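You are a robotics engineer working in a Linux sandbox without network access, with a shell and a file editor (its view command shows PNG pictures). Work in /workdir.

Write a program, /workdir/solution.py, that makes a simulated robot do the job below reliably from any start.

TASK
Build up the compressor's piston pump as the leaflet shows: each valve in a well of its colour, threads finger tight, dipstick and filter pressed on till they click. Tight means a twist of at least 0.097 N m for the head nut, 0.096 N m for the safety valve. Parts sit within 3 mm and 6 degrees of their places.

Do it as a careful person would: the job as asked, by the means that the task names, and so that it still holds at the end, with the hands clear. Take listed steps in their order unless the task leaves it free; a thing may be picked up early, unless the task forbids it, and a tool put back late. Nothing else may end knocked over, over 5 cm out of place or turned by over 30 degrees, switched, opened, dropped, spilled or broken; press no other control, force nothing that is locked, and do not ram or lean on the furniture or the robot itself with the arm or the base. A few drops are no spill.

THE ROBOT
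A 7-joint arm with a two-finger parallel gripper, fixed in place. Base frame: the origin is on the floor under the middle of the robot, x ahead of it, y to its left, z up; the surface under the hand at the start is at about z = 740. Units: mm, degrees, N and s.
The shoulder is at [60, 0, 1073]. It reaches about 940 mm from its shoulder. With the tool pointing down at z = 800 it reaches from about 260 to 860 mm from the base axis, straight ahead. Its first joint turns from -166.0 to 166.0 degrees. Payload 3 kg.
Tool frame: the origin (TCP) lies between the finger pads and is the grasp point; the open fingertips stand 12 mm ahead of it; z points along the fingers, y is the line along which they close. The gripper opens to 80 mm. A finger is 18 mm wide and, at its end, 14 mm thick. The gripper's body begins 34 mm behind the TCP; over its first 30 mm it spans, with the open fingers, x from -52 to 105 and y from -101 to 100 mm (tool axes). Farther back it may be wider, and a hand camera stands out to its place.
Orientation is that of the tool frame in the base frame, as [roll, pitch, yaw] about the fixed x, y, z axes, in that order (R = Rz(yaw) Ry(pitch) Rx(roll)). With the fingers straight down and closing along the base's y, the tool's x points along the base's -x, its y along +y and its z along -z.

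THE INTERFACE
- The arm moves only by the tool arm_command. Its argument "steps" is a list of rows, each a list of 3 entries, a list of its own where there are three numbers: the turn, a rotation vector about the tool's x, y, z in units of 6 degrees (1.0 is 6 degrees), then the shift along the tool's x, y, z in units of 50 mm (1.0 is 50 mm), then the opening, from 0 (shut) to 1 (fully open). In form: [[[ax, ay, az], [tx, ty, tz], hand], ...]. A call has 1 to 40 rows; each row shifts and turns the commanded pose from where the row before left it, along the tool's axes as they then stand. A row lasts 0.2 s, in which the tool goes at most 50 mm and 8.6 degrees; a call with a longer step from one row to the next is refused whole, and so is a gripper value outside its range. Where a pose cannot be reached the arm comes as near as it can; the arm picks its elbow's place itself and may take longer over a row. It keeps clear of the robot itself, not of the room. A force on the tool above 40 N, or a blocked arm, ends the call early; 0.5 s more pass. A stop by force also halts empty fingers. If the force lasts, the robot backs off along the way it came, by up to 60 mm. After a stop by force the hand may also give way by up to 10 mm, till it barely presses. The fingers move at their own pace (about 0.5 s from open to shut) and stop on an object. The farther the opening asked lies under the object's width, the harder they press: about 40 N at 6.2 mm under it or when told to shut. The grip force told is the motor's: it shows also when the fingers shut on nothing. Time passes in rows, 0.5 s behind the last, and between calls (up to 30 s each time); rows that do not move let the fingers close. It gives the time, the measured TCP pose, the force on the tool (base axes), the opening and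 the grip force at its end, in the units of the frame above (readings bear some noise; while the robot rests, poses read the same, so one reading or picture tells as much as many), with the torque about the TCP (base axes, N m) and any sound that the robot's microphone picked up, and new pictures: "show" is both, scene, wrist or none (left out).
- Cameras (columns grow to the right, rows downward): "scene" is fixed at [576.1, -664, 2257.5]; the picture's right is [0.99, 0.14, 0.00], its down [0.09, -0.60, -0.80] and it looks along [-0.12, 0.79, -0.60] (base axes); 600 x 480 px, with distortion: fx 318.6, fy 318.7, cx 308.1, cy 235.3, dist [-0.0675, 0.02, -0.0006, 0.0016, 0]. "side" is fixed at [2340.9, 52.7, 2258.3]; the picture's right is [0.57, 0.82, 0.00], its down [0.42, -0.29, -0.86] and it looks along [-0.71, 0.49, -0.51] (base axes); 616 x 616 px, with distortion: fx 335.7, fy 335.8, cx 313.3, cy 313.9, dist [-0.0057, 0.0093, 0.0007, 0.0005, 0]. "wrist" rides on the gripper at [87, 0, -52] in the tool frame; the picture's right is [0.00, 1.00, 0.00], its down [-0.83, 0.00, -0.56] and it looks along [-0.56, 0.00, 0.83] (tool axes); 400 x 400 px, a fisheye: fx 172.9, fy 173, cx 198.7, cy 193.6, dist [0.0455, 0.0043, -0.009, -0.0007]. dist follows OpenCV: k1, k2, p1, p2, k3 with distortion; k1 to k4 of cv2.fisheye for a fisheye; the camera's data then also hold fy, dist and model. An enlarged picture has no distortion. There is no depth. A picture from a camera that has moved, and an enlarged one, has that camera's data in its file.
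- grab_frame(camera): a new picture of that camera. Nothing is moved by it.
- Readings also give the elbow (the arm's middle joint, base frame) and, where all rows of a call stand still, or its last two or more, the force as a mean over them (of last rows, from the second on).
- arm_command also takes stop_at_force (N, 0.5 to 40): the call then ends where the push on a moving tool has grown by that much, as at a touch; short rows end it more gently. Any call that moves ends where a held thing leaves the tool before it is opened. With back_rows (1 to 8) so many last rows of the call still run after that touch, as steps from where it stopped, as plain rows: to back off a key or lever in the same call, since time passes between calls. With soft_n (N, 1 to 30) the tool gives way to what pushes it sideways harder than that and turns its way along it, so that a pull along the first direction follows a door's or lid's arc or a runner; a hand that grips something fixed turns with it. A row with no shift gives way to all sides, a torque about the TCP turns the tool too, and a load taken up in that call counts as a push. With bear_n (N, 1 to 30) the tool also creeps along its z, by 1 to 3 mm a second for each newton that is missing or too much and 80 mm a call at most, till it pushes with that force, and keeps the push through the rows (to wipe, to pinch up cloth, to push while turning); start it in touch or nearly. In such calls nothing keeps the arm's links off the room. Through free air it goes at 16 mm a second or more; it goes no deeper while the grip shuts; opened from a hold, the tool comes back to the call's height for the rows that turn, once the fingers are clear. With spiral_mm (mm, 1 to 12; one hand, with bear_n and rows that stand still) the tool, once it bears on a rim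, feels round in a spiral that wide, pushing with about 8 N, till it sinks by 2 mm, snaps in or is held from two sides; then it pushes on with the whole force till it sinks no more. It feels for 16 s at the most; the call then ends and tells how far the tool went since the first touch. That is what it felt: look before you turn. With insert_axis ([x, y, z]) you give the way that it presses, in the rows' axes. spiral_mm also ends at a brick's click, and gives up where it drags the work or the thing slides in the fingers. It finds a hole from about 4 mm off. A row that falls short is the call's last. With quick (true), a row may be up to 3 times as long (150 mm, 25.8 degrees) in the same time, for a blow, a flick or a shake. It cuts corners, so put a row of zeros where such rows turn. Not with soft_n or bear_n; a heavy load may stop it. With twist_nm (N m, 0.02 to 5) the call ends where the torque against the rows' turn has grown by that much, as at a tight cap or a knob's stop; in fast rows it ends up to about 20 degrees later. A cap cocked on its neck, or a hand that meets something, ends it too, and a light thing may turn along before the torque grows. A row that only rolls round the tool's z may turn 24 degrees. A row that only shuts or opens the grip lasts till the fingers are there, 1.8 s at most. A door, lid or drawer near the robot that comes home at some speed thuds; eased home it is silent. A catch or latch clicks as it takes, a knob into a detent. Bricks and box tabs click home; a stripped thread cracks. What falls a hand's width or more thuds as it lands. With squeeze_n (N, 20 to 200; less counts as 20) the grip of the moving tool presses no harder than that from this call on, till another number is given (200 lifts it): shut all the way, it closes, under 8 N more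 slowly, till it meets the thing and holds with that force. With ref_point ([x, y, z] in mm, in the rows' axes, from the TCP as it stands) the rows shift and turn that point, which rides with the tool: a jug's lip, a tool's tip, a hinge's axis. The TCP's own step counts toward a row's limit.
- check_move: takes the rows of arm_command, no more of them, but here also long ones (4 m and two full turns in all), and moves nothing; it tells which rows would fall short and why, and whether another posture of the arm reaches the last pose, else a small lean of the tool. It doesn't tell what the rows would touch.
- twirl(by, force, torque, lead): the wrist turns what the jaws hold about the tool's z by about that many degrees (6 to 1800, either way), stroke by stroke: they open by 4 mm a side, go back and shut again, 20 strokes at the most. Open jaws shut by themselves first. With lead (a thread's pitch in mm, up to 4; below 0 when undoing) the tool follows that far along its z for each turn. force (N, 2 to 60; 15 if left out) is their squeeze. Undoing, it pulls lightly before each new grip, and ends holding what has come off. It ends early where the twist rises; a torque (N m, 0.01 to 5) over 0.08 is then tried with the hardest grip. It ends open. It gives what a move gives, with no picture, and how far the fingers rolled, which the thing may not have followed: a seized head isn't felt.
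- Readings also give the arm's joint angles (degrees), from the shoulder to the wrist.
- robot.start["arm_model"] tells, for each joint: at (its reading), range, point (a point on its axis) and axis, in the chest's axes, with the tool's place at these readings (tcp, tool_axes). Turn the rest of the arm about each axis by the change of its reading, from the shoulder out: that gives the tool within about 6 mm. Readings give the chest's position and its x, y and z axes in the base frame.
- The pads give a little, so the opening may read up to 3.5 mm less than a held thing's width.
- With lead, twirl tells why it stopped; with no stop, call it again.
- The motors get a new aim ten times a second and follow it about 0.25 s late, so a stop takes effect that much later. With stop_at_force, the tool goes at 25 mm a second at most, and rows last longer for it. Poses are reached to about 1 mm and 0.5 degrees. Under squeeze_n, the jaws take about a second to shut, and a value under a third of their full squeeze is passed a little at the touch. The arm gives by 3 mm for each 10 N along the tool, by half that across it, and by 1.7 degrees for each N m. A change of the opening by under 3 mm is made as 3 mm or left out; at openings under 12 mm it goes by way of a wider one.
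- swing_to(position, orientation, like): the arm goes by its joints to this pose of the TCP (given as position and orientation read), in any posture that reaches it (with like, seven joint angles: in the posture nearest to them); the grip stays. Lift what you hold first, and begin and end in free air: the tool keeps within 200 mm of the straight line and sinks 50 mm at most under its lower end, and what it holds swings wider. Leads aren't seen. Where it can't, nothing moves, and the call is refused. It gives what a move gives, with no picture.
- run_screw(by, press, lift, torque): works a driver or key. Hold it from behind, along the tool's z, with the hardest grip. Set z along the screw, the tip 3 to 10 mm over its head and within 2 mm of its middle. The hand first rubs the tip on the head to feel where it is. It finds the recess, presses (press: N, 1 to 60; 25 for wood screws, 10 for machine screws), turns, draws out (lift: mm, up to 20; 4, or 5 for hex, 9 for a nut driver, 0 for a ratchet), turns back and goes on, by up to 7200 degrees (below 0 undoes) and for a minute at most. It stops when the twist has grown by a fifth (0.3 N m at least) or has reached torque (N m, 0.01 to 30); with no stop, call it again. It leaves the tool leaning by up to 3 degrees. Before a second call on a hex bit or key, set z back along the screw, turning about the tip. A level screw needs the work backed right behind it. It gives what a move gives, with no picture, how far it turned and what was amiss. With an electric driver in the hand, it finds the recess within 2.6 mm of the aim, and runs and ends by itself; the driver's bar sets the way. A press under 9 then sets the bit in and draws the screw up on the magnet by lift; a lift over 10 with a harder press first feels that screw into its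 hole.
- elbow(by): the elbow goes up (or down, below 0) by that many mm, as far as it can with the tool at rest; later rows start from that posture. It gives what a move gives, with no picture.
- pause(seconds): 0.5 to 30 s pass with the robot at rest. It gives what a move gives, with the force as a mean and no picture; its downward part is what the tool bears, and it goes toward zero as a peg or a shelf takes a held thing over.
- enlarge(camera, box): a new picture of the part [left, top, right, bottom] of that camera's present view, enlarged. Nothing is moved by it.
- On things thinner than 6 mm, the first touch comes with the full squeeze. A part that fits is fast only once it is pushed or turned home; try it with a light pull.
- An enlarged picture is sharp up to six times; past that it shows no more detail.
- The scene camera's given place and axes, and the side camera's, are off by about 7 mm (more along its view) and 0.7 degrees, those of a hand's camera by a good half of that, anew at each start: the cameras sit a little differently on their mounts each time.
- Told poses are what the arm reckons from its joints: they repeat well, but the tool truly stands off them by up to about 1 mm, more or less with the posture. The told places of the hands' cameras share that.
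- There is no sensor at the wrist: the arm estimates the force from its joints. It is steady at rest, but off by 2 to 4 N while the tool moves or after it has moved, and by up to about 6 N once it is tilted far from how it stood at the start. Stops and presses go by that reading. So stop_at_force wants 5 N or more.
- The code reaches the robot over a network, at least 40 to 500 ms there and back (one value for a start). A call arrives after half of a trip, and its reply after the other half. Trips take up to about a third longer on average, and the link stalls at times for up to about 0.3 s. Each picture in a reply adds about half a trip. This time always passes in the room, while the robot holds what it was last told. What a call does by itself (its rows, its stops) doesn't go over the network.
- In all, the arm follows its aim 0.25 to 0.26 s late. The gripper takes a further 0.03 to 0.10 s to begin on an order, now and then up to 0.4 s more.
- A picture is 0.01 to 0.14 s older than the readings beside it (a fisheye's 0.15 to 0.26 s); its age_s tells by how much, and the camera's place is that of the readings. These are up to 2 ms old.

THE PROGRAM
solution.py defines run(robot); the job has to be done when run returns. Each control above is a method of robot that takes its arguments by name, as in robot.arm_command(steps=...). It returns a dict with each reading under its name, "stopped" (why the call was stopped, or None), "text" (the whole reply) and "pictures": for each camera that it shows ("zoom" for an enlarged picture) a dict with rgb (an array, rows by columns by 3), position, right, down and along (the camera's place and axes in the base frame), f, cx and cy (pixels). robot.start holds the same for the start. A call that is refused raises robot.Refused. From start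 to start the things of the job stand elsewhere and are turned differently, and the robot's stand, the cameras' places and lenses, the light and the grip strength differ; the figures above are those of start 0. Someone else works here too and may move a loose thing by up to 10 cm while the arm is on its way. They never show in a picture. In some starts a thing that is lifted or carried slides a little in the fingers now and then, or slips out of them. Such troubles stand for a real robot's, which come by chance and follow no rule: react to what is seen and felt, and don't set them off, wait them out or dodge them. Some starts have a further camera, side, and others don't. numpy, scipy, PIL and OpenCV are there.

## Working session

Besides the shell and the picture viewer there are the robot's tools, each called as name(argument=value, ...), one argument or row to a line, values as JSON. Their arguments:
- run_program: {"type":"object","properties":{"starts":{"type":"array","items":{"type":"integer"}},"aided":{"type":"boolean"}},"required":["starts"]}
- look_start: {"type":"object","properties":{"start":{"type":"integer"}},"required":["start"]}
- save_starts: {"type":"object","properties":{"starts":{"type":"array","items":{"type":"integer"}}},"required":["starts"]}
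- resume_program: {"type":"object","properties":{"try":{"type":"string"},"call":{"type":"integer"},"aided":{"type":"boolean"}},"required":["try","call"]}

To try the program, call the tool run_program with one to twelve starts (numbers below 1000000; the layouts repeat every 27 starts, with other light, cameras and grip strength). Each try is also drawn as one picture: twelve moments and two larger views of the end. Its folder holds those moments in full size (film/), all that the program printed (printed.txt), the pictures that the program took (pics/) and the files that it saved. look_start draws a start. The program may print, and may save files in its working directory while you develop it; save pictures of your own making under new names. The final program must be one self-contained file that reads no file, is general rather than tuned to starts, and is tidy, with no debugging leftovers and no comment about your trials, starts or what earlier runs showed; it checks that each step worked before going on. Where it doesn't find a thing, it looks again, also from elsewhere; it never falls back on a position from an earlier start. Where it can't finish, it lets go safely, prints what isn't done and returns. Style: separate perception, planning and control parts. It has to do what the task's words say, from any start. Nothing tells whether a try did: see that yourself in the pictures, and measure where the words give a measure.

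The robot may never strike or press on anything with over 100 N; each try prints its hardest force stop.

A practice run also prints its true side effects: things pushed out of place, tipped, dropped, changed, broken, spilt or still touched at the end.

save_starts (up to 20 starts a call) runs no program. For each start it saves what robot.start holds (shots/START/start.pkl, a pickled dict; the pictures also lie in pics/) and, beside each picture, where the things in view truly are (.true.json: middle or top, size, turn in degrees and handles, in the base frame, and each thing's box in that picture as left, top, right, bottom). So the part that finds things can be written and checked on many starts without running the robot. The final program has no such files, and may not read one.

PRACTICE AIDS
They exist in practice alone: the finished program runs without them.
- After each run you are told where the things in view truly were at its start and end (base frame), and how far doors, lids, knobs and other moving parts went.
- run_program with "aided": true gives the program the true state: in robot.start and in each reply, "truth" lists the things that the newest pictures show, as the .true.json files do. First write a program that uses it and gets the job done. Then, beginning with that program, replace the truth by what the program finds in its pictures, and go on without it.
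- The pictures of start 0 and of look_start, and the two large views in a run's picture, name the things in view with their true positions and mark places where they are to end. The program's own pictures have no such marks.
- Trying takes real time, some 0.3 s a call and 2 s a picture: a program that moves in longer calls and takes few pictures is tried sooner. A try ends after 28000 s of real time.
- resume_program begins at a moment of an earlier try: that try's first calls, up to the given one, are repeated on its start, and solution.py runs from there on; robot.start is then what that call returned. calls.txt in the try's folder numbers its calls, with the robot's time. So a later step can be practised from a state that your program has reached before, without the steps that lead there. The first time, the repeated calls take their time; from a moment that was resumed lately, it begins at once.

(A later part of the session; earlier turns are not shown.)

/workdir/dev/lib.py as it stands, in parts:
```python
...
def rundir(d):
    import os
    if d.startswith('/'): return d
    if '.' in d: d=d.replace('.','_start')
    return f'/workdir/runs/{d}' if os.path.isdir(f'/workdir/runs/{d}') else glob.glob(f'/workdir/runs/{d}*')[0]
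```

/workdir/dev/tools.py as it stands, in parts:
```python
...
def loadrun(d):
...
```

```bash
cd /workdir && cat src/f_control.py; grep -n "fell short" runs/046_start50/diag.txt | head -2; tail -50 runs/046_start50/diag.txt | cut -c1-170 | head -28
```

```text
# ======================================================================================
# Control
# ======================================================================================

ROLL = 23.0  # the most that the hand rolls about its fingers in one row


class Trouble(Exception):
    """A step did not go as planned."""


class Lost(Trouble):
    """A part is not where it was thought to be."""


class Missing(Lost):
    """The hand came for a part in vain."""


class Unfinished(Exception):
    """The job cannot be taken any further."""


class OutOfReach(Trouble):
    """The arm cannot get to a pose."""


def rows_through(start, poses, opening, step=40.0, degrees=8.0):
    """The rows of arm_command that take the tool straight from one pose to the next."""
    rows = []
    for goal in poses:
        rotation = turn_vector(start.R.T @ goal.R)
        count = max(1, int(np.ceil(max(np.linalg.norm(goal.p - start.p) / step,
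                                       np.linalg.norm(rotation) / degrees))))
        for k in range(count):
            shift = (start.R @ turn(rotation * k / count)).T @ (goal.p - start.p) / count
            rows.append([(rotation / count / 6).tolist(), (shift / 50).tolist(),
                         float(opening / FULL_OPENING)])
        start = goal
    return rows


class Arm:
    """Moves the tool and the fingers, and keeps the latest readings."""

    def __init__(self, robot):
        self.robot, self.kinematics = robot, Kinematics(robot.start)
        self.sounds = ""
        self.read(robot.start)
        self.aim = self.pose
        self.opening_aim = FULL_OPENING

    def read(self, reply):
        self.reply = reply
        axes = Rotation.from_euler("xyz", reply["orientation"], degrees=True).as_matrix()
        self.pose = Pose(reply["position"], axes)
        self.opening = reply["opening"]
        self.force = np.array(reply["ft_force"])
        self.sounds += str(reply.get("heard") or "")

    def call(self, control, **arguments):
        """Runs a control that moves the arm. Returns why it was stopped, or None."""
        try:
            self.read(control(**arguments))
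        except self.robot.Refused as refusal:
            self.aim = self.pose
            raise OutOfReach(f"a move was refused: {refusal}") from None
        stopped = self.reply["stopped"] or ("it fell short" if "out of reach" in self.reply["text"] else None)
        if stopped:
            self.aim = self.pose
            if "left the tool" in stopped:
                raise Lost("it slipped out of the fingers")
        return stopped

    def send(self, rows, **options):
        for first in range(0, len(rows), 40):
            stopped = self.call(self.robot.arm_command, steps=rows[first:first + 40], show="none", **options)
            if stopped:
                return stopped
        return None

    def follow(self, poses, step=40.0, degrees=8.0, rest=0, **options):
        """Goes through these poses. Returns why it was stopped, or None."""
        start, self.aim = self.aim, poses[-1]
        poses = [*poses] + [poses[-1]] * rest
        return self.send(rows_through(start, poses, self.opening_aim, step, degrees), **options)

    def move(self, *poses, **options):
        """Goes through these poses in free air."""
        stopped = self.follow(poses, rest=2, **options)
        miss, twist = np.linalg.norm(self.pose.p - self.aim.p), self.pose.angle_to(self.aim)
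        if miss > 2.5 or twist > 1.5:
            self.aim = self.pose
        if stopped or miss > 12 or twist > 5:
            raise Trouble(f"the arm did not get through: {stopped or 'it fell short'}")

    def rise(self):
        if self.pose.p[2] < ALOFT - 20:
            way = self.kinematics.ascent(self.aim)
            self.follow(way[:2] if way else [self.aim.shifted((ALOFT - self.aim.p[2]) * Z)], rest=2)
            self.aim = self.pose
        if self.pose.p[2] < ALOFT - 70:
            raise Trouble("the arm did not get up")

    def swing_to(self, goal, angles):
        axes = goal.R @ turn((0.01, 0.01, 0))  # roll and yaw are not defined at a pitch of just 90
        orientation = Rotation.from_matrix(axes).as_euler("xyz", degrees=True)
        stopped = self.call(self.robot.swing_to, position=goal.p.tolist(),
                            orientation=orientation.tolist(), like=angles.tolist())
        self.aim = self.pose
        if stopped:
            raise Trouble(f"the arm did not get through: {stopped}")

    def travel(self, goal):
        """Goes up, across and down again, and arrives with the elbow up."""
        way = self.kinematics.ascent(goal)
        if way is None:
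            raise OutOfReach("a pose is out of reach")
        clear, above, angles = way
        self.rise()
        try:
            self.swing_to(above, angles)
        except OutOfReach:
            for angle in np.linspace(bearing(self.pose.p - SHOULDER), angles[0], 4):
                via = polar_pose(angle, 520, ALOFT + 50, EASY_TWIST)
                self.swing_to(via, self.kinematics.posture(via))
            self.swing_to(above, angles)
        if np.linalg.norm(goal.p - above.p) > 1:
            self.move(clear, goal)

    def lag(self, pose):
        """What has to be added to an aim for the tool to be there, if it now has this pose."""
        return np.r_[self.aim.p - pose.p, turn_vector(self.aim.R @ pose.R.T)]

    def set_opening(self, width, squeeze=200):
        self.opening_aim = min(width, FULL_OPENING)
        self.follow([self.aim], rest=2, squeeze_n=squeeze)

    def stroke(self, end, angle, opening):
        """Shuts the fingers, rolls by an angle to a pose, opens them and rolls back."""
        start, self.aim, self.opening_aim = self.aim, Pose(end.p, self.aim.R), opening
        halfway = end @ Pose.level((0, 0, 0), -angle / 2)
        rows = rows_through(start, [start, halfway, end, end], 0, degrees=ROLL)
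        rows += rows_through(end, [end, halfway, self.aim, self.aim], opening, degrees=ROLL)
        stopped = self.send(rows)
        if stopped:
            raise Trouble(f"a stroke did not get through: {stopped}")

    @property
    def has_heard_a_click(self):
        return "snap" in self.sounds or "click" in self.sounds

    def holds(self, width):
        return self.opening_aim == 0 and abs(self.opening - width + 0.5) < 4


def offset(pose, lag):
    return Pose(pose.p + lag[:3], turn(lag[3:]) @ pose.R)


class Eye:
    """Takes pictures with the hand camera."""

    def __init__(self, robot, arm):
        self.robot, self.arm = robot, arm
        self.lens = robot.start["pictures"]["wrist"]
        self.told_mounts = [arm.pose.inverse() @ self.told_pose(self.lens)]
        self.mount = self.told_mounts[0]

    @staticmethod
    def told_pose(data):
        axes = np.array([data["right"], data["down"], data["along"]]).T
        return Pose(data["position"], Rotation.from_matrix(axes).as_matrix())

    def look(self, points, margin=6.0):
        """An enlarged picture of these points, with a margin in pixels of the plain picture."""
        rays = (self.arm.pose @ self.mount).inverse() @ np.atleast_2d(points)
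        angle = np.arctan2(np.linalg.norm(rays[:, :2], axis=1), rays[:, 2])
        angle = angle * (1 + sum(k * angle ** (2 * n + 2) for n, k in enumerate(self.lens["dist"])))
        centre = np.array([self.lens["cx"], self.lens["cy"]])
        pixels = np.clip(self.lens["f"] * angle[:, None] * unit(rays[:, :2]), -140, 140) + centre
        half = np.clip(np.ptp(pixels, axis=0).max() / 2 + margin, 28, 110)
        middle = np.clip((pixels.min(0) + pixels.max(0)) / 2, centre - 150 + half, centre + 150 - half)
        return self.zoom(np.r_[middle - half, middle + half])

    def zoom(self, box):
        data = self.robot.enlarge(camera="wrist", box=[float(b) for b in box])["pictures"]["zoom"]
        told = self.told_pose(data)
        if len(self.told_mounts) < 12:
            self.told_mounts.append(self.arm.pose.inverse() @ told)
        axes = Rotation.from_matrix([mount.R for mount in self.told_mounts]).mean().as_matrix()
        told_mount = Pose(np.mean([mount.p for mount in self.told_mounts], axis=0), axes)
        opening = self.arm.opening if self.arm.opening < FULL_OPENING - 1 else FULL_OPENING - 0.1
        return Picture(data, told @ told_mount.inverse(), self.mount, opening)
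118:[217 384s]    !! carry Trouble('the arm did not get through: it fell short')
120:[218 385s]    !! carry Trouble('the arm did not get through: it fell short')
[220 389s]    !! carry Trouble('the arm did not get through: it fell short')
[220 389s]     way (8, [44, 42, 38]) cpu 0.3
[221 391s]    !! carry Trouble('the arm did not get through: it fell short')
[221 391s]     way (8, [44, 42, 38]) cpu 0.3
[222 392s]    !! carry Trouble('the arm did not get through: it fell short')
[222 392s]     way (8, [44, 42, 38]) cpu 0.3
[223 394s]    !! carry Trouble('the arm did not get through: it fell short')
[223 394s]     way (8, [44, 42, 38]) cpu 0.3
[224 396s]    !! carry Trouble('the arm did not get through: it fell short')
[224 396s]     way (8, [44, 42, 38]) cpu 0.3
[225 397s]    !! carry Trouble('the arm did not get through: it fell short')
[225 397s]     way (8, [44, 42, 38]) cpu 0.3
[226 399s]    !! carry Trouble('the arm did not get through: it fell short')
[226 399s]     way (8, [44, 42, 38]) cpu 0.3
[227 401s]    !! carry Trouble('the arm did not get through: it fell short')
[227 401s]     way (8, [44, 42, 38]) cpu 0.3
[228 402s]    !! carry Trouble('the arm did not get through: it fell short')
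[228 402s]     way (8, [44, 42, 38]) cpu 0.3
[229 404s]    !! carry Trouble('the arm did not get through: it fell short')
[229 404s]     way (8, [44, 42, 38]) cpu 0.3
[230 406s]    !! carry Trouble('the arm did not get through: it fell short')
[230 406s]     way (8, [44, 42, 38]) cpu 0.3
[231 408s]    !! carry Trouble('the arm did not get through: it fell short')
[231 408s]     way (8, [44, 42, 38]) cpu 0.4
[232 409s]    !! carry Trouble('the arm did not get through: it fell short')
[232 409s]     way (8, [44, 42, 38]) cpu 0.3
[233 411s]    !! carry Trouble('the arm did not get through: it fell short')
[233 411s]     way (8, [44, 42, 38]) cpu 0.3
```

```bash
cd /workdir && cat dev/lg.py; grep -n "fell short" runs/046_start41/diag.txt | head -2; tail -50 runs/046_start41/diag.txt | cut -c1-170 | head -28
```

```text
"lg.py run a b : calls"
from lib import *
def lg(r,a,b):
    log=loadrun(rundir(r))
    for n in range(a,min(b+1,len(log))):
        e=log[n]; R=e.get('reply')
        if R is None: print(n,e['name'],'REFUSED',e['refused'][:100]); continue
        if 'position' not in R: print(n,e['name']); continue
        print(n,e['name'][:5],len(e['args'].get('steps',[])),f"{R['clock']:.1f}",R['position'],np.round(R['orientation']).astype(int),np.round(R['ft_force']).astype(int),R['ft_torque'][2],'op',R['opening'],R['finger_force'],R.get('heard') or '',(R['stopped'] or '')[:50])
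    return log
if __name__=='__main__': lg(sys.argv[1],int(sys.argv[2]),int(sys.argv[3]))
376:[763 1619s]    !! carry Trouble('the arm did not get through: it fell short')
378:[764 1622s]    !! carry Trouble('the arm did not get through: it fell short')
[764 1622s]    !! carry Trouble('the arm did not get through: it fell short')
[764 1622s]     way (17, [45, 36, 34, 33, 33, 33]) cpu 0.5
[765 1625s]    !! carry Trouble('the arm did not get through: it fell short')
[765 1625s]     way (18, [37, 36, 34, 33, 33, 33]) cpu 0.5
[766 1628s]    !! carry Trouble('the arm did not get through: it fell short')
[766 1628s]     way (18, [36, 36, 34, 33, 33, 33]) cpu 0.5
[767 1631s]    !! carry Trouble('the arm did not get through: it fell short')
[767 1631s]     way (18, [36, 36, 34, 33, 33, 33]) cpu 0.5
[768 1634s]    !! carry Trouble('the arm did not get through: it fell short')
[768 1634s]     way (18, [38, 36, 34, 33, 33, 33]) cpu 0.5
[769 1636s]    !! carry Trouble('the arm did not get through: it fell short')
[769 1636s]     way (18, [37, 36, 34, 33, 33, 33]) cpu 0.5
[770 1640s]    !! carry Trouble('the arm did not get through: it fell short')
[770 1640s]     way (18, [36, 36, 34, 33, 33, 33]) cpu 0.5
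[771 1642s]    !! carry Trouble('the arm did not get through: it fell short')
[771 1642s]     way (18, [36, 36, 34, 33, 33, 33]) cpu 0.4
[772 1645s]    !! carry Trouble('the arm did not get through: it fell short')
[772 1645s]     way (17, [37, 36, 34, 33, 33, 33]) cpu 0.4
[773 1648s]    !! carry Trouble('the arm did not get through: it fell short')
[773 1648s]     way (17, [36, 36, 34, 33, 33, 33]) cpu 0.4
[774 1650s]    !! carry Trouble('the arm did not get through: it fell short')
[774 1650s]     way (17, [37, 36, 34, 33, 33, 33]) cpu 0.4
[775 1653s]    !! carry Trouble('the arm did not get through: it fell short')
[775 1653s]     way (17, [37, 36, 34, 33, 33, 33]) cpu 0.4
[776 1656s]    !! carry Trouble('the arm did not get through: it fell short')
[776 1656s]     way (17, [36, 36, 34, 33, 33, 33]) cpu 0.4
[777 1658s]    !! carry Trouble('the arm did not get through: it fell short')
[777 1658s]     way (18, [37, 36, 34, 33, 33, 33]) cpu 0.4
```

```bash
cd /workdir && sed -n 108,118p runs/046_start50/diag.txt | cut -c1-190; sed -n 360,376p runs/046_start41/diag.txt | cut -c1-190; cd dev; python - <<'E'
from lib import *
for r,a,b in (('046.50',213,219),('046.41',760,764)):
    log=loadrun(rundir(r))
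    for n in range(a,b):
        R=log[n].get('reply',{})
        if 'position' in R: print(r,n,log[n]['name'],len(log[n]['args'].get('steps',[])),R['position'],R['orientation'],R['joint angles'],R['elbow'])
    print(log[b-2]['reply']['text'][:700])
print(log[0]['reply']['arm_model']['range'])
E
```

```text
[199 339s]   seen dipstick 0.93 0.82 [256. 413. 750.]
[200 339s]   seen dipstick 0.93 0.82 [278. 379. 777.]
[201 339s]   seen dipstick 0.92 0.85 [269. 394. 777.]
[208 355s]   stray dipstick 0.73 [269.1 391.8 751.4] tilt 96 ('true', [269.0, 392.0, 750.0], 95)
[208 355s] searched; lacks [] cpu 6
[208 355s] moving dipstick r 443 lean 144 [  0.   0. -23.] w 3 roll 0 skew 0 rake 0 floor 3.0 cpu 0
[208 355s] DIPSTICK MOVE r 443 lean 144 [  0.   0. -23.] w 3 roll 0 skew 0 rake 0 floor 3.0 cpu 0
[216 375s]       held [-5.8 -0.   0.4 -0.3  0.9 -0. ] 0.80 lag [ 0.5 -0.1 -0.4] F [-1. -1. -2.] 
[216 375s]     took ag 0.80 off [-0.  -0.1 -0.1] op 3.0
[216 375s]     way (40, [30, 57, 57, 65, 74, 80, 80, 80, 75, 65, 53, 42, 36, 36]) cpu 1.0
[217 384s]    !! carry Trouble('the arm did not get through: it fell short')
[739 1558s]   doubt safety valve 0.60 0.43 [411. 437. 762.]
[740 1558s]   doubt safety valve 0.57 0.40 [397. 438. 762.]
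[741 1558s]   doubt safety valve 0.56 0.39 [394. 432. 793.]
[748 1577s]   block [534. 627. 760.] -79 ([535.0, 626.0, 760.0], -79.0)
[748 1577s]   stray safety valve 0.56 [380.3 448.2 763. ] tilt 107 ('true', [380.0, 449.0, 762.0], 107)
[748 1577s] searched; lacks [] cpu 8
[748 1577s] SAFETY VALVE direct r 547 lean 54 [ 0.  0. 21.] w 17 roll 0 skew -30 rake 0 floor 1.5 cpu 0
[756 1593s]       held [ 4.1  0.2  2.   0.5 -0.2 30.1] 0.86 lag [-0.5  1.6  0.2] F [ 4. -2. -4.] 
[756 1593s]     took ag 0.86 off [ 0.1 -0.1 -0.4] op 18.6
[756 1593s]     way (24, [40, 47, 53, 58, 175, 200, 291, 311]) cpu 2.1
[757 1603s]     carried; q [72.2, -30.7, -62.5, 147.6, -132.4, 5.4, 100.8]
[758 1603s]     host off=[-0.39 -0.45  0.38] agreement=0.85
[760 1609s]       held [ 4.2  0.1  2.   0.5 -0.1 29.8] 0.33 lag [-0.4  1.9 -0.7] F [ 3. -2.  0.] 
[762 1611s]       held [ 4.4  0.1  2.1  0.5 -0.2 29.8] 0.48 lag [-0.5  2.6 -0.8] F [ 3. -2. -1.] 
[762 1611s]    !! insert Trouble('it has slid too far in the fingers')
[762 1611s]     way (35, [186, 244, 263, 205, 181, 116, 108, 108, 64, 33, 33, 33]) cpu 0.9
[763 1619s]    !! carry Trouble('the arm did not get through: it fell short')
046.50 213 arm_command 15 [281.5, 370.7, 758.6] [-179.9, -48.4, 120.6] [45.7, 26.4, 1.7, 142.1, 95.9, 45.4, 15.4] [208.1, 155.1, 1318.9]
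046.50 214 arm_command 3 [281.5, 370.7, 758.7] [-179.9, -48.4, 120.6] [45.7, 26.4, 1.7, 142.1, 95.9, 45.4, 15.4] [208.1, 155.1, 1318.9]
046.50 215 arm_command 4 [281.6, 370.4, 771.1] [-179.9, -48.4, 120.6] [45.7, 24.1, 1.7, 143.1, 94.8, 45.3, 17.1] [200.9, 147.9, 1328.0]
046.50 217 arm_command 40 [186.5, 452.9, 788.7] [-160.0, -37.8, -26.5] [124.5, 53.1, -30.7, 110.4, 146.7, -32.8, -207.0] [-72.9, 266.9, 1206.0]
046.50 218 arm_command 9 [184.9, 453.1, 784.1] [-160.5, -38.2, -25.8] [124.3, 53.7, -30.0, 109.9, 146.3, -33.0, -206.8] [-73.0, 269.1, 1203.0]
clock: 383.7
position: [186.5, 452.9, 788.7]
orientation: [-160.0, -37.8, -26.5]
ft_force: [1.5, -0.5, 2.0]
ft_torque: [0.14, 0.16, 0.13]
opening: 3.0
finger_force: 43.0
joint angles: [124.5, 53.1, -30.7, 110.4, 146.7, -32.8, -207.0]
elbow: [-72.9, 266.9, 1206.0]
out of reach, approached as far as the arm can: row 32 (row 32: the arm would meet the robot's body; short by 3.0 mm and 5.0 degrees)
joints allow a turn about the tool's z of: [0.0, 0.0]
chest position: [-0.1, 0.1, 1073.2]
chest axes: [[1.0, 0.0001, 0.0], [-0.0001, 1.0, 0.0], [0.0, 0.0, 1.0]]
046.41 761 arm_command 4 [495.3, 172.8, 926.8] [-179.4, 54.0, -149.7] [97.7, -59.1, -96.5, 152.4, -149.1, 30.7, 88.8] [178.1, -262.9, 1227.2]
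046.41 763 arm_command 40 [644.1, 310.1, 848.3] [-168.3, -25.2, -101.5] [163.8, -89.1, -91.8, 87.8, -104.7, 111.2, -12.3] [385.9, -9.0, 1074.9]
3.67 times; it has an f, cx and cy of its own
[[-164.0, 164.0], [-99.0, 99.0], [-164.0, 164.0], [6.0, 174.0], [-164.0, 164.0], [-33.0, 179.0], [-209.0, 119.0]]
```

```bash
cd /workdir && for s in 35 48 52; do echo == $s; n=$(grep -n INJECT runs/046_start$s/diag.txt | tail -1 | cut -d: -f1); tail -n +$n runs/046_start$s/diag.txt | grep -v "doubt\|way\|carried" | cut -c1-150 | head -32; done
```

```text
== 35
[195 340s] INJECT blue valve row 24 height 195
[195 340s]    !! carry Lost('injected')
[196 342s]    lost at [307. 490. 935.] pump frame [21. 12. 83.]
[203 347s]   stray blue valve 0.14 [322.5 476.8 870. ] tilt 101 ('true', [308.0, 490.0, 864.0], 180)
[232 413s]   stray blue valve 0.04 [403.2 452.6 802.7] tilt 90 ('true', [308.0, 490.0, 864.0], 180)
[240 432s]   stray blue valve 0.24 [280.8 515.1 857.9] tilt 9 ('true', [308.0, 490.0, 864.0], 180)
[248 451s]   stray blue valve 0.04 [404.6 435.4 801.4] tilt 124 ('true', [308.0, 490.0, 864.0], 180)
[261 462s]   stray blue valve 0.13 [319.1 483.  907.5] tilt 0 ('true', [308.0, 490.0, 864.0], 180)
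[266 462s]   stray blue valve 0.14 [319.5 482.6 907.5] tilt 0 ('true', [308.0, 490.0, 864.0], 180)
[286 531s]   stray blue valve 0.04 [408.7 447.3 808.9] tilt 90 ('true', [308.0, 490.0, 864.0], 180)
[294 550s]   stray blue valve 0.28 [278.8 516.1 861.7] tilt 14 ('true', [308.0, 490.0, 864.0], 180)
[302 569s]   stray blue valve 0.05 [267.7 576.9 804.8] tilt 101 ('true', [308.0, 490.0, 864.0], 180)
[306 579s]   stray blue valve 0.00 [324.7 381.  746.7] tilt 0 ('true', [308.0, 490.0, 864.0], 180)
[307 579s]   stray blue valve 0.00 [399.  454.9 746.7] tilt 0 ('true', [308.0, 490.0, 864.0], 180)
[308 579s]   stray blue valve 0.00 [241.8 610.5 746.7] tilt 0 ('true', [141.0, 499.0, 747.0], 0)
[309 579s]   stray blue valve 0.00 [168.5 536.4 746.7] tilt 0 ('true', [141.0, 499.0, 747.0], 0)
[310 579s]   stray blue valve 0.00 [399.4 454.  746.7] tilt 0 ('true', [308.0, 490.0, 864.0], 180)
[313 593s]   stray blue valve 0.00 [325.5 380.7 746.7] tilt 0 ('true', [308.0, 490.0, 864.0], 180)
[314 593s]   stray blue valve 0.00 [397.7 457.3 746.7] tilt 0 ('true', [308.0, 490.0, 864.0], 180)
[315 593s]   stray blue valve 0.00 [243.4 610.4 746.7] tilt 0 ('true', [141.0, 499.0, 747.0], 0)
[316 593s]   stray blue valve 0.00 [400.5 454.5 746.7] tilt 0 ('true', [308.0, 490.0, 864.0], 180)
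[317 593s]   stray blue valve 0.00 [242.5 610.2 746.7] tilt 0 ('true', [141.0, 499.0, 747.0], 0)
[323 610s]   stray blue valve 0.10 [377.6 481.1 746.7] tilt 0 ('true', [308.0, 490.0, 864.0], 180)
[331 637s]   stray blue valve 0.12 [398.8 445.6 749.5] tilt 101 ('true', [308.0, 490.0, 864.0], 180)
[339 660s]   stray blue valve 0.17 [402.7 451.2 749.5] tilt 101 ('true', [308.0, 490.0, 864.0], 180)
[347 679s]   stray blue valve 0.00 [242.1 612.  746.7] tilt 0 ('true', [141.0, 499.0, 747.0], 0)
[361 712s]   stray blue valve 0.00 [168.  535.2 746.7] tilt 0 ('true', [141.0, 499.0, 747.0], 0)
[369 732s]   stray blue valve 0.16 [324.6 376.2 746.7] tilt 180 ('true', [308.0, 490.0, 864.0], 180)
[377 754s]   stray blue valve 0.18 [324.7 375.8 746.7] tilt 0 ('true', [308.0, 490.0, 864.0], 180)
[382 765s]   stray blue valve 0.00 [170.3 542.  746.7] tilt 0 ('true', [141.0, 499.0, 747.0], 0)
[384 765s]   stray blue valve 0.00 [169.4 541.  746.7] tilt 0 ('true', [141.0, 499.0, 747.0], 0)
[393 792s]   stray blue valve 0.00 [241.6 612.4 746.7] tilt 0 ('true', [141.0, 499.0, 747.0], 0)
== 48
[285 520s] INJECT red valve row 20 height 189
[285 520s]    !! carry Lost('injected')
[286 521s]    lost at [289. 474. 929.] pump frame [ 19. -10.  77.]
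[328 601s]   stray red valve 0.30 [262.1 496.6 856.5] tilt 10 ('true', [277.0, 519.0, 864.0], 0)
[336 620s]   stray red valve 0.10 [326.3 457.8 869. ] tilt 151 ('true', [306.0, 489.0, 864.0], 0)
[344 643s]   stray red valve 0.22 [364.1 480.  802. ] tilt 98 ('true', [306.0, 489.0, 864.0], 0)
[383 727s]   stray red valve 0.07 [375.1 456.1 802.1] tilt 0 ('true', [306.0, 489.0, 864.0], 0)
[391 747s]   stray red valve 0.12 [327.1 456.5 868.7] tilt 173 ('true', [306.0, 489.0, 864.0], 0)
[399 768s]   stray red valve 0.13 [256.6 538.5 870.4] tilt 153 ('true', [277.0, 519.0, 864.0], 0)
[403 779s]   seen red valve 0.84 0.79 [344. 396. 750.]
[413 799s]   stray red valve 0.24 [373.2 422.3 753.6] tilt 95 ('true', [306.0, 489.0, 864.0], 0)
[417 811s]   seen red valve 0.89 0.51 [382. 434. 750.]
[419 811s]   stray red valve 0.06 [183.9 106.9 749.7] tilt 101 ('true', [288.0, 472.0, 867.0], 127)
[427 832s]   stray red valve 0.08 [334.4 396.  752.3] tilt 82 ('true', [288.0, 472.0, 867.0], 127)
[432 844s]   stray red valve 0.10 [376.7 426.1 749.7] tilt 101 ('true', [306.0, 489.0, 864.0], 0)
[439 863s]   stray red valve 0.28 [368.5 418.3 754.1] tilt 96 ('true', [306.0, 489.0, 864.0], 0)
[444 874s]   stray red valve 0.00 [170.8 536.2 746.8] tilt 0 ('true', [277.0, 519.0, 864.0], 0)
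[452 894s]   stray red valve 0.18 [ 43.  621.7 736.4] tilt 91 ('true', [-121.0, 625.0, 793.0], 0)
[460 918s]   stray red valve 0.17 [233.2 605.4 749.7] tilt 101 ('true', [277.0, 519.0, 864.0], 0)
[465 927s]   stray red valve 0.13 [276.3 581.5 746.8] tilt 180 ('true', [277.0, 519.0, 864.0], 0)
[466 927s]   stray red valve 0.12 [289.8 550.8 749.7] tilt 101 ('true', [277.0, 519.0, 864.0], 0)
[473 952s]   stray red valve 0.12 [206.4 580.4 747.4] tilt 90 ('true', [277.0, 519.0, 864.0], 0)
[477 963s]   stray red valve 0.00 [609.8 283.4 746.8] tilt 0 ('true', [611.0, 284.0, 747.0], 0)
[478 963s]   stray red valve 0.15 [649.  -56.5 746.8] tilt 180 ('true', [611.0, 284.0, 747.0], 0)
[480 963s]   stray red valve 0.15 [195.8 217.2 746.8] tilt 180 ('true', [288.0, 472.0, 867.0], 127)
[481 963s]   stray red valve 0.07 [777.1  67.1 749.7] tilt 101 ('true', [611.0, 284.0, 747.0], 0)
[488 987s]   stray red valve 0.04 [637.1 -78.9 749.7] tilt 101 ('true', [611.0, 284.0, 747.0], 0)
[494 1000s]   stray red valve 0.08 [884.  173.4 749.7] tilt 101 ('true', [611.0, 284.0, 747.0], 0)
[503 1030s]   stray red valve 0.22 [380.2 426.  757.6] tilt 86 ('true', [306.0, 489.0, 864.0], 0)
[511 1050s]   stray red valve 0.15 [376.4 427.5 746.8] tilt 0 ('true', [306.0, 489.0, 864.0], 0)
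[519 1070s]   stray red valve 0.08 [337.5 397.5 749.7] tilt 101 ('true', [288.0, 472.0, 867.0], 127)
[523 1078s]   stray red valve 0.11 [-119.8 1009.6  746.8] tilt 180 ('true', [-121.0, 625.0, 793.0], 0)
== 52
[637 1491s] INJECT red valve row 4 height 50
[637 1491s]    !! carry Lost('injected')
[638 1492s]    lost at [134. 501. 790.] pump frame [ -58. -151.  -62.]
[643 1499s]   seen red valve 0.98 0.68 [103. 563. 747.]
[644 1499s]   stray red valve 0.00 [169.9 604.1 746.5] tilt 0 ('true', [103.0, 565.0, 747.0], 180)
[651 1518s]   stray red valve 0.57 [102.6 564.4 748.7] tilt 180 ('true', [103.0, 565.0, 747.0], 180)
[651 1518s] searched; lacks [] cpu 10
[651 1518s] RED VALVE direct r 695 lean 0 [ 0.   0.  19.5] w 17 roll 0 skew 0 rake 0 floor 1.5 cpu 0
[659 1540s]       held [ 0.2  0.1  0.7  0.1 -0.8 -0.6] 0.85 lag [ 1.  -0.8  0.1] F [-0.  1. -3.] 
[659 1540s]     took ag 0.85 off [1.4 0.1 0. ] op 15.5
[662 1551s]     host off=[ 0.64 -0.15 -0.31] agreement=0.92
[664 1554s]       held [-0.   0.1  0.9  0.4 -0.6 -0.8] 0.87 lag [ 1.4 -1.5 -0.4] F [ 0. -0. -1.] 
[666 1556s]       held [-0.2  0.2  1.   0.9 -0.4 -0.5] 0.84 lag [ 0.9 -0.9 -0.4] F [ 1. -0. -1.] 
[668 1560s]       held [-0.   0.1  0.8  0.2 -1.4 -0.5] 0.82 lag [-0.1 -0.2  0.5] F [ 1. -2.  0.] stopped in r
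[668 1560s]     in at [ 0.2 -0.8  5.8 -0.8 -1.1  0.1]
[671 1564s]     inspect off=[ 0.68  0.74 -0.87  0.45] agreement=0.96
[671 1564s] STEP red valve 43 calls
[671 1564s] moving red valve r 566 lean 174 [0. 0. 8.] w 19 roll 0 skew 0 rake 0 floor 1.5 cpu 1
[671 1564s] RED VALVE MOVE r 566 lean 174 [0. 0. 8.] w 19 roll 0 skew 0 rake 0 floor 1.5 cpu 1
[679 1579s]       held [ 0.4  0.   9.2 -0.4 -1.5 -1. ] 0.71 lag [-0.1 -1.5 -0.3] F [ 2.  1. -2.] 
[679 1579s]     took ag 0.71 off [ 0.2 -0.2  0. ] op 18.9
[685 1603s]     set down [605. 435. 757.] tilt 125
[685 1603s]    lost at [600. 437. 753.] pump frame [315. 136. -99.]
[690 1611s]   seen red valve 0.96 0.48 [609. 433. 749.]
[702 1636s]   stray red valve 0.37 [607.8 434.2 749.4] tilt 101 ('true', [608.0, 434.0, 750.0], 101)
[710 1658s]   stray red valve 0.37 [606.9 434.4 749.4] tilt 101 ('true', [608.0, 434.0, 750.0], 101)
[718 1679s]   stray red valve 0.20 [371.4 509.1 767.8] tilt 106 ('true', [305.0, 560.0, 864.0], 0)
[722 1688s]   seen red valve 0.96 0.49 [608. 435. 749.]
[723 1688s]   seen red valve 0.86 0.50 [603. 444. 749.]
[726 1688s]   stray red valve 0.06 [774.1 146.  746.5] tilt 180 ('true', [608.0, 434.0, 750.0], 101)
[727 1688s]   stray red valve 0.12 [360.5 550.4 749.4] tilt 101 ('true', [305.0, 560.0, 864.0], 0)
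[734 1714s]   stray red valve 0.44 [608.1 433.7 750.6] tilt 103 ('true', [608.0, 434.0, 750.0], 101)
```

```bash
cd /workdir && cat src/c_q_kinds.py src/d_spot.py; grep -l check_move dev/*.py | head
```

```text
# A paint's tone is how much pinker, warmer and brighter than the bench it looks, in logarithms.
PAINTS = {"shade": (0.0, 0.07, -0.5), "mint": (-0.09, -0.08, 0.7), "copper": (0.16, 0.58, 0.4),
          "wood": (0.19, 0.3, 0.1), "brass": (0.0, 0.55, 0.25), "yellow": (-0.2, 0.7, 0.5),
          "straw": (0.0, 0.3, 0.5), "blue": (0.28, -0.4, 0.2), "red": (0.63, 0.45, 0.08),
          "light": (0.21, 0.03, 0.95), "grey": (0.21, 0.03, 0.35), "dusky": (0.21, 0.02, -0.1),
          "dark": (0.21, 0.04, -1.0), "bore": (0.03, 0.4, -0.9)}
ROUND = 0.0  # the period of a thing that is the same after any turn


def dots(xs, ys, z):
    return np.array([(x, y, z) for x in xs for y in ys], float)


def circle(radius, z):
    return np.array([radius * heading(angle) + z * Z for angle in range(0, 360, 30)])


class Look:
    """How a thing looks in one posture, in a level frame on what bears it.

    Its coats are paints, each with the points that have it; the first tells most. The points
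    around it show the bench. It looks the same after a turn by period.
    """

    def __init__(self, resting, period, coats, around):
        self.resting, self.period, self.around = resting, period, around
        self.points = np.vstack([points for _, points in coats])
        self.paints = [paint for paint, points in coats for _ in points]
        self.size = np.ptp(self.points[:, :2], axis=0).max()


def look_from_above(shape, coats, resting, period):
    """The look of a shape with these coats: a paint all over, and then paints within solids."""
    body = Body(shape, resting)
    corners = resting @ shape.skin(3)
    low, high = corners.min(0), corners.max(0)
    spacing, gap = min(10, np.sqrt(np.prod((high - low)[:2]) / 90)), 3 + min(high[2] - low[2], 30) / 3
    counts = np.ceil((np.maximum(-low, high)[:2] + gap) / spacing) + 1
    points = dots(*[np.arange(-count, count + 1) * spacing for count in counts], high[2] + 1)
    for _ in range(40):
        points[:, 2] = np.maximum(points[:, 2] - body.distance(points), low[2] - 5)
    hit = body.distance(points) < 0.2
    apart = np.linalg.norm(points[:, None, :2] - corners[:, :2], axis=2).min(1)
    around = points[~hit & (apart > gap) & (apart < gap + spacing)] * (1, 1, 0) + min(high[2] / 2, 15) * Z
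    for azimuth in range(0, 360, 90):
        hit &= ~body.hides(points, 1000 * Z + 350 * heading(azimuth))
    paints = np.where(hit, coats[0], None)
    for paint, solid in coats[1:]:
        paints[hit & (solid.distance(resting.inverse() @ points) < 0.3)] = paint

    def inmost_first(has_it):
        depths = np.linalg.norm(points[has_it, None, :2] - points[~has_it, :2], axis=2).min(1)
        return points[has_it][np.argsort(-depths)]
    order = sorted(dict.fromkeys(paints[hit]), key=lambda paint: -np.sum(paints == paint)
                   * np.linalg.norm(np.multiply(PAINTS[paint], (2, 1, 0.2))) ** 2)
    return Look(resting, period, [(paint, inmost_first(paints == paint)) for paint in order], around)


@dataclass(eq=False)
class Kind:
    """A sort of thing. It has its first look at the start, and any of them after a fall."""
    name: str
    shape: Shape
    looks: list
    count: int = 1
    period: float = 360.0  # it is the same after this turn about its axis
    lies: bool = False  # it cannot be stood on the bench


def painted(name, shape, coats, tilts=(0,), count=1, period=ROUND, first=(), lies=False):
    """A kind whose looks follow from its coats, one for each tilt at which it comes to rest."""
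    looks = list(first)
    for tilt in tilts:
        axes = turn(tilt * (X if period == 360 else Y)) @ turn(30 * Z if period == 60 else 0 * Z)
        skin = Pose(axes=axes) @ shape.skin(3)
        resting = Pose(-np.r_[(skin.min(0) + skin.max(0))[:2] / 2, skin[:, 2].min()], axes)
        looks.append(look_from_above(shape, coats, resting, 360 if tilt % 180 else period))
    return Kind(name, shape, looks, count, period, lies)


def gasket_kind(name, shape, paint, openings):
    coats = [paint, *STUD_HOLES, *[("shade", opening) for opening in openings]]
    on_its_rest = look_from_above(shape, coats, Pose(14 * Z), 360)
    return painted(name, shape, coats, period=360, first=[on_its_rest])


def leaflet_look(side):
    """One lower corner of the leaflet."""
    along, rise = side * np.arange(204, 0, -25), np.array([(0, 0.53 * z, z) for z in (10, 30, 50)])
    return Look(Pose(), 360, [("grey", dots(along, [3], 6)), ("grey", rise + side * 205 * X)],
                np.vstack([dots(along, [-9], 0), *[rise + side * x * X for x in (222, 232, 242)]]))


STUD_HOLES = [("shade", post(4, -1, 27, x, y)) for x, y in STUDS]
PUMP_KIND = Kind("pump", PUMP, [look_from_above(PUMP, [
    "grey", ("dark", block(140, 68, -47, -7)), ("red", block(224, 90, -100, -47.5)),
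    ("dark", block(34, 62, -100, -40, x=-92)), ("dark", post(5.9, -60, -50, OIL_HOLE[0])),
    ("light", block(134, 58, -2, 50))], Pose(DECK_HEIGHT * Z), 360)])
LEAFLET_KIND = Kind("leaflet", LEAFLET, [leaflet_look(1), leaflet_look(-1)])
BLOCK_LOOK = look_from_above(BLOCK, ["wood"], Pose(), 360)
COPPER_KIND = gasket_kind("copper gasket", COPPER_GASKET, "copper", [post(17.7, -1, 3, x) for x in (-20, 20)])
MINT_KIND = gasket_kind("head gasket", HEAD_GASKET, "mint", [block(67, 22, -1, 3, y=y) for y in (-12.7, 12.7)])
GASKET_KINDS = [COPPER_KIND, MINT_KIND]
PLATE_KIND = painted("valve plate", VALVE_PLATE, [
    "light", *STUD_HOLES, *[("blue" if y > 0 else "red", mark) for x, y in WELLS
                            for mark in (post(11, 4, 11, x, y), block(10, 12, 9, 11, 1.9 * x, y))]],
    (0, 180), period=360)
HEAD_KIND = painted("cylinder head", HEAD, [
    "light", *STUD_HOLES, ("bore", post(5, 30, 60, BOSS)), ("bore", post(4, 30, 60, SPIGOT))],
    (0, 90, -90, 127, -127), period=360)
VALVE_KINDS = {colour: painted(f"{colour} valve", VALVE, [
    "light", (colour, post(9, 6.3, 14)), ("light", post(2.5, 13, 14))], (0, 101, 180), count=2)
    for colour in ("blue", "red")}
NUT_KIND = painted("head nut", NUT, ["brass", ("bore", post(3.6, -1, 11))], (0, 90, 180), count=4, period=60)
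SAFETY_KIND = painted("safety valve", SAFETY_VALVE, ["brass", ("red", post(4, 38.4, 45))], (0, 90), period=60, first=[
    Look(Pose(31 * Z), ROUND, [("brass", np.outer(range(66, 44, -2), Z)), ("brass", circle(6, 50)),
                               ("red", circle(1.5, 74)), ("wood", circle(18, 40))], circle(55, 30))], lies=True)
DIPSTICK_KIND = painted("dipstick", DIPSTICK, ["yellow", ("light", post(3, -40, -11.5))], (95, 0), lies=True)
BASE_KIND = painted("filter base", FILTER_BASE, ["dark"], (0, 180))
ELEMENT_KIND = painted("filter element", ELEMENT, [
    "light", ("straw", post(19, 2, 20)), ("bore", post(10.3, -1, 23))], (0, 90))
COVER_KIND = painted("filter cover", COVER, [
    "dark", ("dusky", post(26, 27, 29)), ("light", post(16, 27, 29)), ("dusky", post(11.8, 27, 29))],
    (0, 90, 180))
BENCH_KINDS = [LEAFLET_KIND, COPPER_KIND, MINT_KIND, PLATE_KIND, HEAD_KIND, SAFETY_KIND, COVER_KIND,
               BASE_KIND, ELEMENT_KIND, DIPSTICK_KIND, *VALVE_KINDS.values(), NUT_KIND]


def tones_of(colours):
    """How pink, how warm and how bright colours are, with the camera's soft highlights undone."""
    red, green, blue = np.moveaxis(np.log(0.03 - np.log(1 - np.float32(colours) / 290)), -1, 0)
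    return np.stack([(red + blue) / 2 - green, (red - blue) / 2, (red + green + blue) / 3], -1)


def bench_colour(pictures):
    colours = np.vstack([picture.smooth[::4, ::4].reshape(-1, 3) for picture in pictures])
    pinkness = tones_of(colours)[:, 0]
    return np.median(colours[pinkness < np.percentile(pinkness, 10) + 0.06], axis=0)


def power(table):
    return np.einsum("hnc,hnc->h", table, table) / table.shape[1]


class View:
    """A picture in tones, taken against the bench as it is lit round each place."""

    WEIGHTS = np.float32([2.0, 1.0, 0.4])

    def __init__(self, picture, bench, level):
        self.picture = picture
        size = picture.rgb.shape[1::-1]
        small = cv2.resize(picture.smooth, None, fx=0.25, fy=0.25, interpolation=cv2.INTER_AREA)
        grid = np.mgrid[2:size[1]:4, 2:size[0]:4][::-1].transpose(1, 2, 0)
        clear = ~picture.hand.hides(picture.on_level(grid.reshape(-1, 2), 0), picture.camera.p)
        clear = np.float32(clear.reshape(grid.shape[:2]))
        off = np.abs(tones_of(small) - tones_of(bench))
        is_bench = (clear * (off[..., 0] < 0.1) * (off[..., 1] < 0.3))[..., None]
        share = cv2.GaussianBlur(is_bench, (0, 0), 6)[..., None]
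        filling = (cv2.GaussianBlur(small * is_bench, (0, 0), 6) + 0.02 * bench) / (share + 0.02)
        width = 2 * int(min(15 * picture.focal / (picture.camera.p[2] - level), 49)) + 1
        light = cv2.medianBlur(np.uint8(np.where(is_bench, small, filling)), width)
        self.clear = np.float32(cv2.resize(clear, size) > 0.9)
        self.tones = ((tones_of(picture.smooth) - cv2.resize(tones_of(light), size))
                      * self.WEIGHTS * self.clear[..., None])
        self.bare = self.clear * (np.linalg.norm(self.tones * (1, 1, 0.4), axis=2) < 0.2).astype(np.float32)

    def at(self, image, points):
        """One of this view's images at a table of points; zero where they are out of view."""
        pixels = self.picture.project(points).astype(np.float32)
        return cv2.remap(image, pixels[..., 0], pixels[..., 1], cv2.INTER_LINEAR)

    def likeness(self, look, positions, axes, stride=1):
        """How well a look fits, up to 1, with its frame at each of these positions and axes."""
        wanted = np.float32([PAINTS[paint] for paint in look.paints[::stride]]) * self.WEIGHTS
        points, around = (positions[:, None] + points[::stride] @ axes.transpose(0, 2, 1)
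                          for points in (look.points, look.around))
        seen, beside = self.at(self.tones, points), self.at(self.tones, around)
        strength = (wanted ** 2).sum() / len(wanted)
        shared = np.einsum("hnc,nc->h", seen, wanted) / len(wanted)
        clutter = (np.maximum(beside @ unit(wanted[0]), 0) ** 2).mean(1) + 0.1 * power(beside)
        clutter += strength * (1 - self.at(self.clear, around).mean(1))
        cosine = shared / np.sqrt(strength * (power(seen) + clutter) + 1e-9)
        return cosine * np.interp(shared / strength, (0, 0.5, 1.8, 4), (0, 1, 1, 0))

    def match(self, look, places, level, stride=1):
        """The likeness of a look at each of these places: rows of x, y and yaw."""
        positions = np.c_[places[:, :2], np.full(len(places), level)]
        return self.likeness(look, positions, turn(np.outer(places[:, 2], Z)), stride)

    def spot(self, look, level, count=3, wanted=None):
        """Where a look shows at this level: likenesses and poses. Places may be limited by a test."""
        rng, tone = np.random.default_rng(0), PAINTS[look.paints[0]] * self.WEIGHTS
        along = self.tones @ unit(tone)
        pixels = np.argwhere((along > 0.35 * np.linalg.norm(tone))
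                             & (along > 0.75 * np.linalg.norm(self.tones, axis=2)))[:, ::-1]
        anchors = self.picture.on_level(pixels, level + look.points[0, 2])
        cell = np.clip(look.size / 15, 1.3, 6)
        anchors = anchors[np.unique(np.round(anchors[:, :2] / cell) @ (1, 1e5), return_index=True)[1]]
        if wanted:
            anchors = anchors[wanted(anchors)]
        yaws = np.arange(0, look.period if look.period > 60 else 1, np.clip(1200 / look.size, 3, 20))
        anchors = rng.permutation(anchors)[:30000 // len(yaws)]
        places = np.vstack([np.c_[(anchors - turn(yaw * Z) @ look.points[0])[:, :2],
                                  np.full(len(anchors), yaw)] for yaw in yaws])
        if not len(places):
            return []
        rough = self.match(look, places, level, stride=1 + len(look.points) // 20)
        places = places[np.argsort(-rough)[:1000]]
        scores, found = self.match(look, places, level), []
        while len(found) < count and scores.max() > 0.35:
            best = places[np.argmax(scores)]
            scores[np.hypot(*(places - best)[:, :2].T) < max(look.size / 2, 10)] = 0
            for spread in (1.0, 0.5, 0.25):
                steps = rng.normal(0, spread, (120, 3)) * (cell, cell, 500 / look.size * (len(yaws) > 1))
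                near = self.match(look, best + steps, level)
                best = best + steps[np.argsort(near)[-8:]].mean(0)
            found.append((near.max(), Pose.level((*best[:2], level), best[2]) @ look.resting))
        return sorted(found, key=lambda item: -item[0])


def likeness_in(views, look, pose):
    """How well a thing with this pose has this look in these views."""
    frame = pose @ look.resting.inverse()
    return np.mean([view.likeness(look, frame.p[None], frame.R[None])[0] for view in views])


def settle(views, look, pose):
    """The pose near this one, lifted and tilted as need be, in which a look fits all views best."""
    rng, frame = np.random.default_rng(0), pose @ look.resting.inverse()
    spread = np.array([5, 5, 8, 12, 12, 12])
    mean, scatter = np.zeros(6), np.diag(spread ** 2)
    for _ in range(8):
        steps = rng.multivariate_normal(mean, scatter, 300)
        scores = sum(view.likeness(look, frame.p + steps[:, :3], turn(steps[:, 3:]) @ frame.R)
                     for view in views) - 0.01 * ((steps / spread) ** 2).sum(1)
        best = steps[np.argsort(scores)[-30:]]
        mean, scatter = best.mean(0), 1.5 * np.cov(best.T)
    return Pose(frame.p + mean[:3], turn(mean[3:]) @ frame.R) @ look.resting
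dev/x1.py
```

```bash
cd /workdir/dev && cat slips.py; cat drops.py | head -30; sed -n 1,200p x1.py | grep -n -A3 check_move | head -20
```

```text
"slips.py runs...: where held things left the tool"
from lib import *
import re
for d in sorted(sum([glob.glob(f'/workdir/runs/{r}*') for r in sys.argv[1:]],[])):
    log=pickle.load(open(d+'/log.pkl','rb')); took=None; n_take=len(re.findall('took ag',open(d+'/diag.txt').read()))
    out=[]
    for n,e in enumerate(log):
        R=e.get('reply',{})
        if 'left the tool' in (R.get('stopped') or ''):
            k=n
            while not (log[k]['name']=='arm_command' and 'squeeze_n' in log[k]['args'] and log[k]['args']['steps'][0][2]==0): k-=1
            G=log[k]['reply']
            out.append(f"   call {n} ({e['name']} {len(e['args'].get('steps',[]))} rows, {n-k} after grip) {R['stopped'][:22]} t+{R['clock']-G['clock']:.1f} sq {log[k]['args']['squeeze_n']} w {G['opening']} moved {np.linalg.norm(np.subtract(R['position'],G['position'])):.0f} up {R['position'][2]-G['position'][2]:.0f} heard {R.get('heard')} op {R['opening']}")
    print(d.split('/')[-1],n_take,'takes'); print(*out,sep='\n') if out else None
from lib import *
def drops(run='038',starts=(0,1,2,29,4,5,42,66,70,72,86,94)):
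    out=[]
    for s in starts:
        P,log=runpics(f'{run}.{s}')
        for i,p in enumerate(P):
            if 'wide' in p.tags and p.tags['wide']['t'] and p.tags['wide']['t']['centre'][2]>700:
                w=p.tags['wide']; rest=[]
                for q in P[i+1:]:
                    if 'zoom' in q.tags or 'close' in q.tags: rest.append(q)
                    else: break
                out.append(dict(start=s,kind=w['kind'],t=w['t'],wide=p,zoom=rest[0],close=rest[1:],scene=w['scene'],pump=Pose(*w['pump'])))
    return out
if __name__=='__main__':
    D=drops(); ims=[];L=[]
    for kind in ('blue valve','red valve','head nut','safety valve','filter base','filter cover','filter element','cylinder head','valve plate'):
        seen={}
        for d in D:
            k=round(d['t']['tilt']/20)
            if d['kind']==kind and k and d['close'] and seen.get(k,0)<(2 if 'valve' in kind or 'base' in kind or 'cover' in kind else 1):
                seen[k]=seen.get(k,0)+1; ims.append(d['close'][0].rgb); L.append(f"{d['start']} {kind} t{d['t']['tilt']}")
    print(len(ims)); mont(ims,6,'/workdir/view/a.png',L,size=300)
15:    r=robot.check_move(steps=rows_through(arm.aim,[arm.aim.shifted(Z*100),from_polar([40,900,760,0,0,0])],80,4000,300)); print(r)
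16:    r=robot.check_move(steps=rows_through(arm.aim,[arm.aim.shifted(Z*100),from_polar([40,700,760,0,0,0])],80,4000,300)); print(r)
```

```bash
cd /workdir/dev && timeout 300 python slips.py 041 043 045 046 2>&1 | cut -c1-150 | awk '/takes/{t+=$2;n++;next}{print}END{print n,"runs",t,"takes"}' | sed 's/(arm_command//; s/after grip)//; s/stopped in row/row/' | head -90
```

```text
   call 392  28 rows, 17  row 3: the  t+33.5 sq 40.0 w 12.6 moved 397 up 160 heard None op 0.0
   call 179  35 rows, 3  row 11: the t+5.1 sq 40.0 w 15.6 moved 135 up 16 heard None op 0.0
   call 224  27 rows, 3  row 16: the t+5.8 sq 40.0 w 15.3 moved 157 up 141 heard thud op 0.0
   call 625  40 rows, 3  row 31: the t+9.1 sq 40.0 w 16.0 moved 361 up 109 heard thud op 0.0
   call 702  40 rows, 9  row 38: the t+27.3 sq 40.0 w 18.0 moved 34 up 17 heard None op 0.0
   call 148  33 rows, 3  row 6: the  t+3.8 sq 40.0 w 56.0 moved 61 up 19 heard None op 0.0
   call 272  38 rows, 3  row 11: the t+5.2 sq 20 w 55.3 moved 139 up 18 heard None op 35.3
   call 195  36 rows, 3  row 9: the  t+4.6 sq 40.0 w 15.3 moved 104 up 21 heard None op 0.0
   call 169  25 rows, 3  row 8: the  t+4.5 sq 40.0 w 55.9 moved 131 up 130 heard thud op 0.0
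   call 497  32 rows, 3  row 22: the t+7.1 sq 40.0 w 12.2 moved 199 up 177 heard thud op 0.0
   call 344  40 rows, 3  row 11: the t+5.4 sq 200 w 55.8 moved 116 up 28 heard None op 0.0
   call 335  31 rows, 3  row 9: the  t+5.1 sq 40.0 w 12.6 moved 77 up 73 heard None op 0.0
   call 426  30 rows, 3  row 10: the t+5.4 sq 40.0 w 12.6 moved 132 up 130 heard None op 0.0
   call 2543  39 rows, 3  row 25: the t+8.4 sq 40.0 w 12.6 moved 157 up 157 heard thud op 0.0
   call 165  40 rows, 3  row 4: the  t+4.1 sq 200 w 12.8 moved 64 up 64 heard None op 0.0
   call 737  40 rows, 3  row 8: the  t+4.6 sq 40.0 w 15.3 moved 90 up 28 heard None op 0.0
   call 1004  29 rows, 3  row 21: the t+7.5 sq 40.0 w 12.6 moved 251 up 63 heard None op 0.0
   call 429  40 rows, 3  row 23: the t+8.0 sq 40.0 w 12.4 moved 284 up 65 heard None op 0.0
   call 545  40 rows, 3  row 22: the t+7.5 sq 40.0 w 12.4 moved 96 up 96 heard thud op 0.0
   call 818  17 rows, 4  row 8: the  t+13.5 sq 20 w 35.4 moved 513 up 199 heard thud op 11.5
   call 204  25 rows, 3  row 4: the  t+3.4 sq 20 w 55.4 moved 50 up 48 heard None op 29.4
   call 338  33 rows, 3  row 30: the t+8.4 sq 20 w 55.4 moved 293 up 164 heard None op 38.2
   call 128  17 rows, 9  row 8: the  t+17.9 sq 20 w 55.4 moved 238 up 141 heard None op 40.5
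   call 263  10 rows, 3  row 4: the  t+3.4 sq 40.0 w 55.9 moved 50 up 28 heard None op 0.0
   call 330  27 rows, 3  row 14: the t+5.3 sq 40.0 w 15.5 moved 165 up 118 heard None op 0.0
   call 86  40 rows, 3  row 4: the  t+4.3 sq 200 w 56.4 moved 53 up 47 heard None op 0.0
   call 533  39 rows, 3  row 20: the t+7.0 sq 40.0 w 15.8 moved 261 up 32 heard None op 0.0
   call 926  40 rows, 3  row 9: the  t+6.1 sq 40.0 w 18.0 moved 138 up 137 heard thud op 0.0
   call 954  40 rows, 3  row 6: the  t+5.7 sq 40.0 w 18.2 moved 105 up 105 heard None op 0.0
   call 209  20 rows, 3  row 5: the  t+3.8 sq 40.0 w 56.0 moved 56 up 18 heard None op 0.0
   call 380  21 rows, 3  row 13: the t+5.1 sq 40.0 w 15.7 moved 170 up 152 heard thud op 0.0
   call 258  30 rows, 3  row 10: the t+4.8 sq 40.0 w 15.8 moved 114 up 16 heard None op 0.0
   call 533  3 rows, 0  row 1: the  t+0.0 sq 20 w 6.2 moved 0 up 0 heard None op 6.2
   call 224  25 rows, 3  row 18: the t+8.3 sq 40.0 w 56.0 moved 239 up 23 heard None op 0.0
   call 116  4 rows, 1  row 3: the  t+1.0 sq 20 w 54.0 moved 10 up 10 heard None op 31.8
   call 159  4 rows, 1  row 3: the  t+0.9 sq 20 w 54.8 moved 11 up 11 heard None op 35.1
   call 190  17 rows, 9  row 6: the  t+14.8 sq 20 w 55.5 moved 219 up 144 heard None op 42.2
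   call 782  24 rows, 3  row 6: the  t+4.2 sq 40.0 w 12.6 moved 76 up 69 heard None op 0.0
   call 804  25 rows, 3  row 13: the t+5.2 sq 40.0 w 12.6 moved 146 up 130 heard thud op 0.0
   call 587  29 rows, 3  row 12: the t+5.1 sq 40.0 w 15.8 moved 163 up 123 heard thud op 0.0
   call 166  17 rows, 9  row 6: the  t+15.3 sq 20 w 55.7 moved 218 up 144 heard None op 44.4
   call 192  40 rows, 3  row 39: the t+12.9 sq 200 w 12.7 moved 564 up 70 heard None op 0.0
   call 121  40 rows, 3  row 7: the  t+5.2 sq 200 w 12.8 moved 82 up 35 heard None op 0.0
   call 940  27 rows, 3  row 16: the t+6.2 sq 40.0 w 12.5 moved 199 up 150 heard thud op 0.0
47 runs 1085 takes
```

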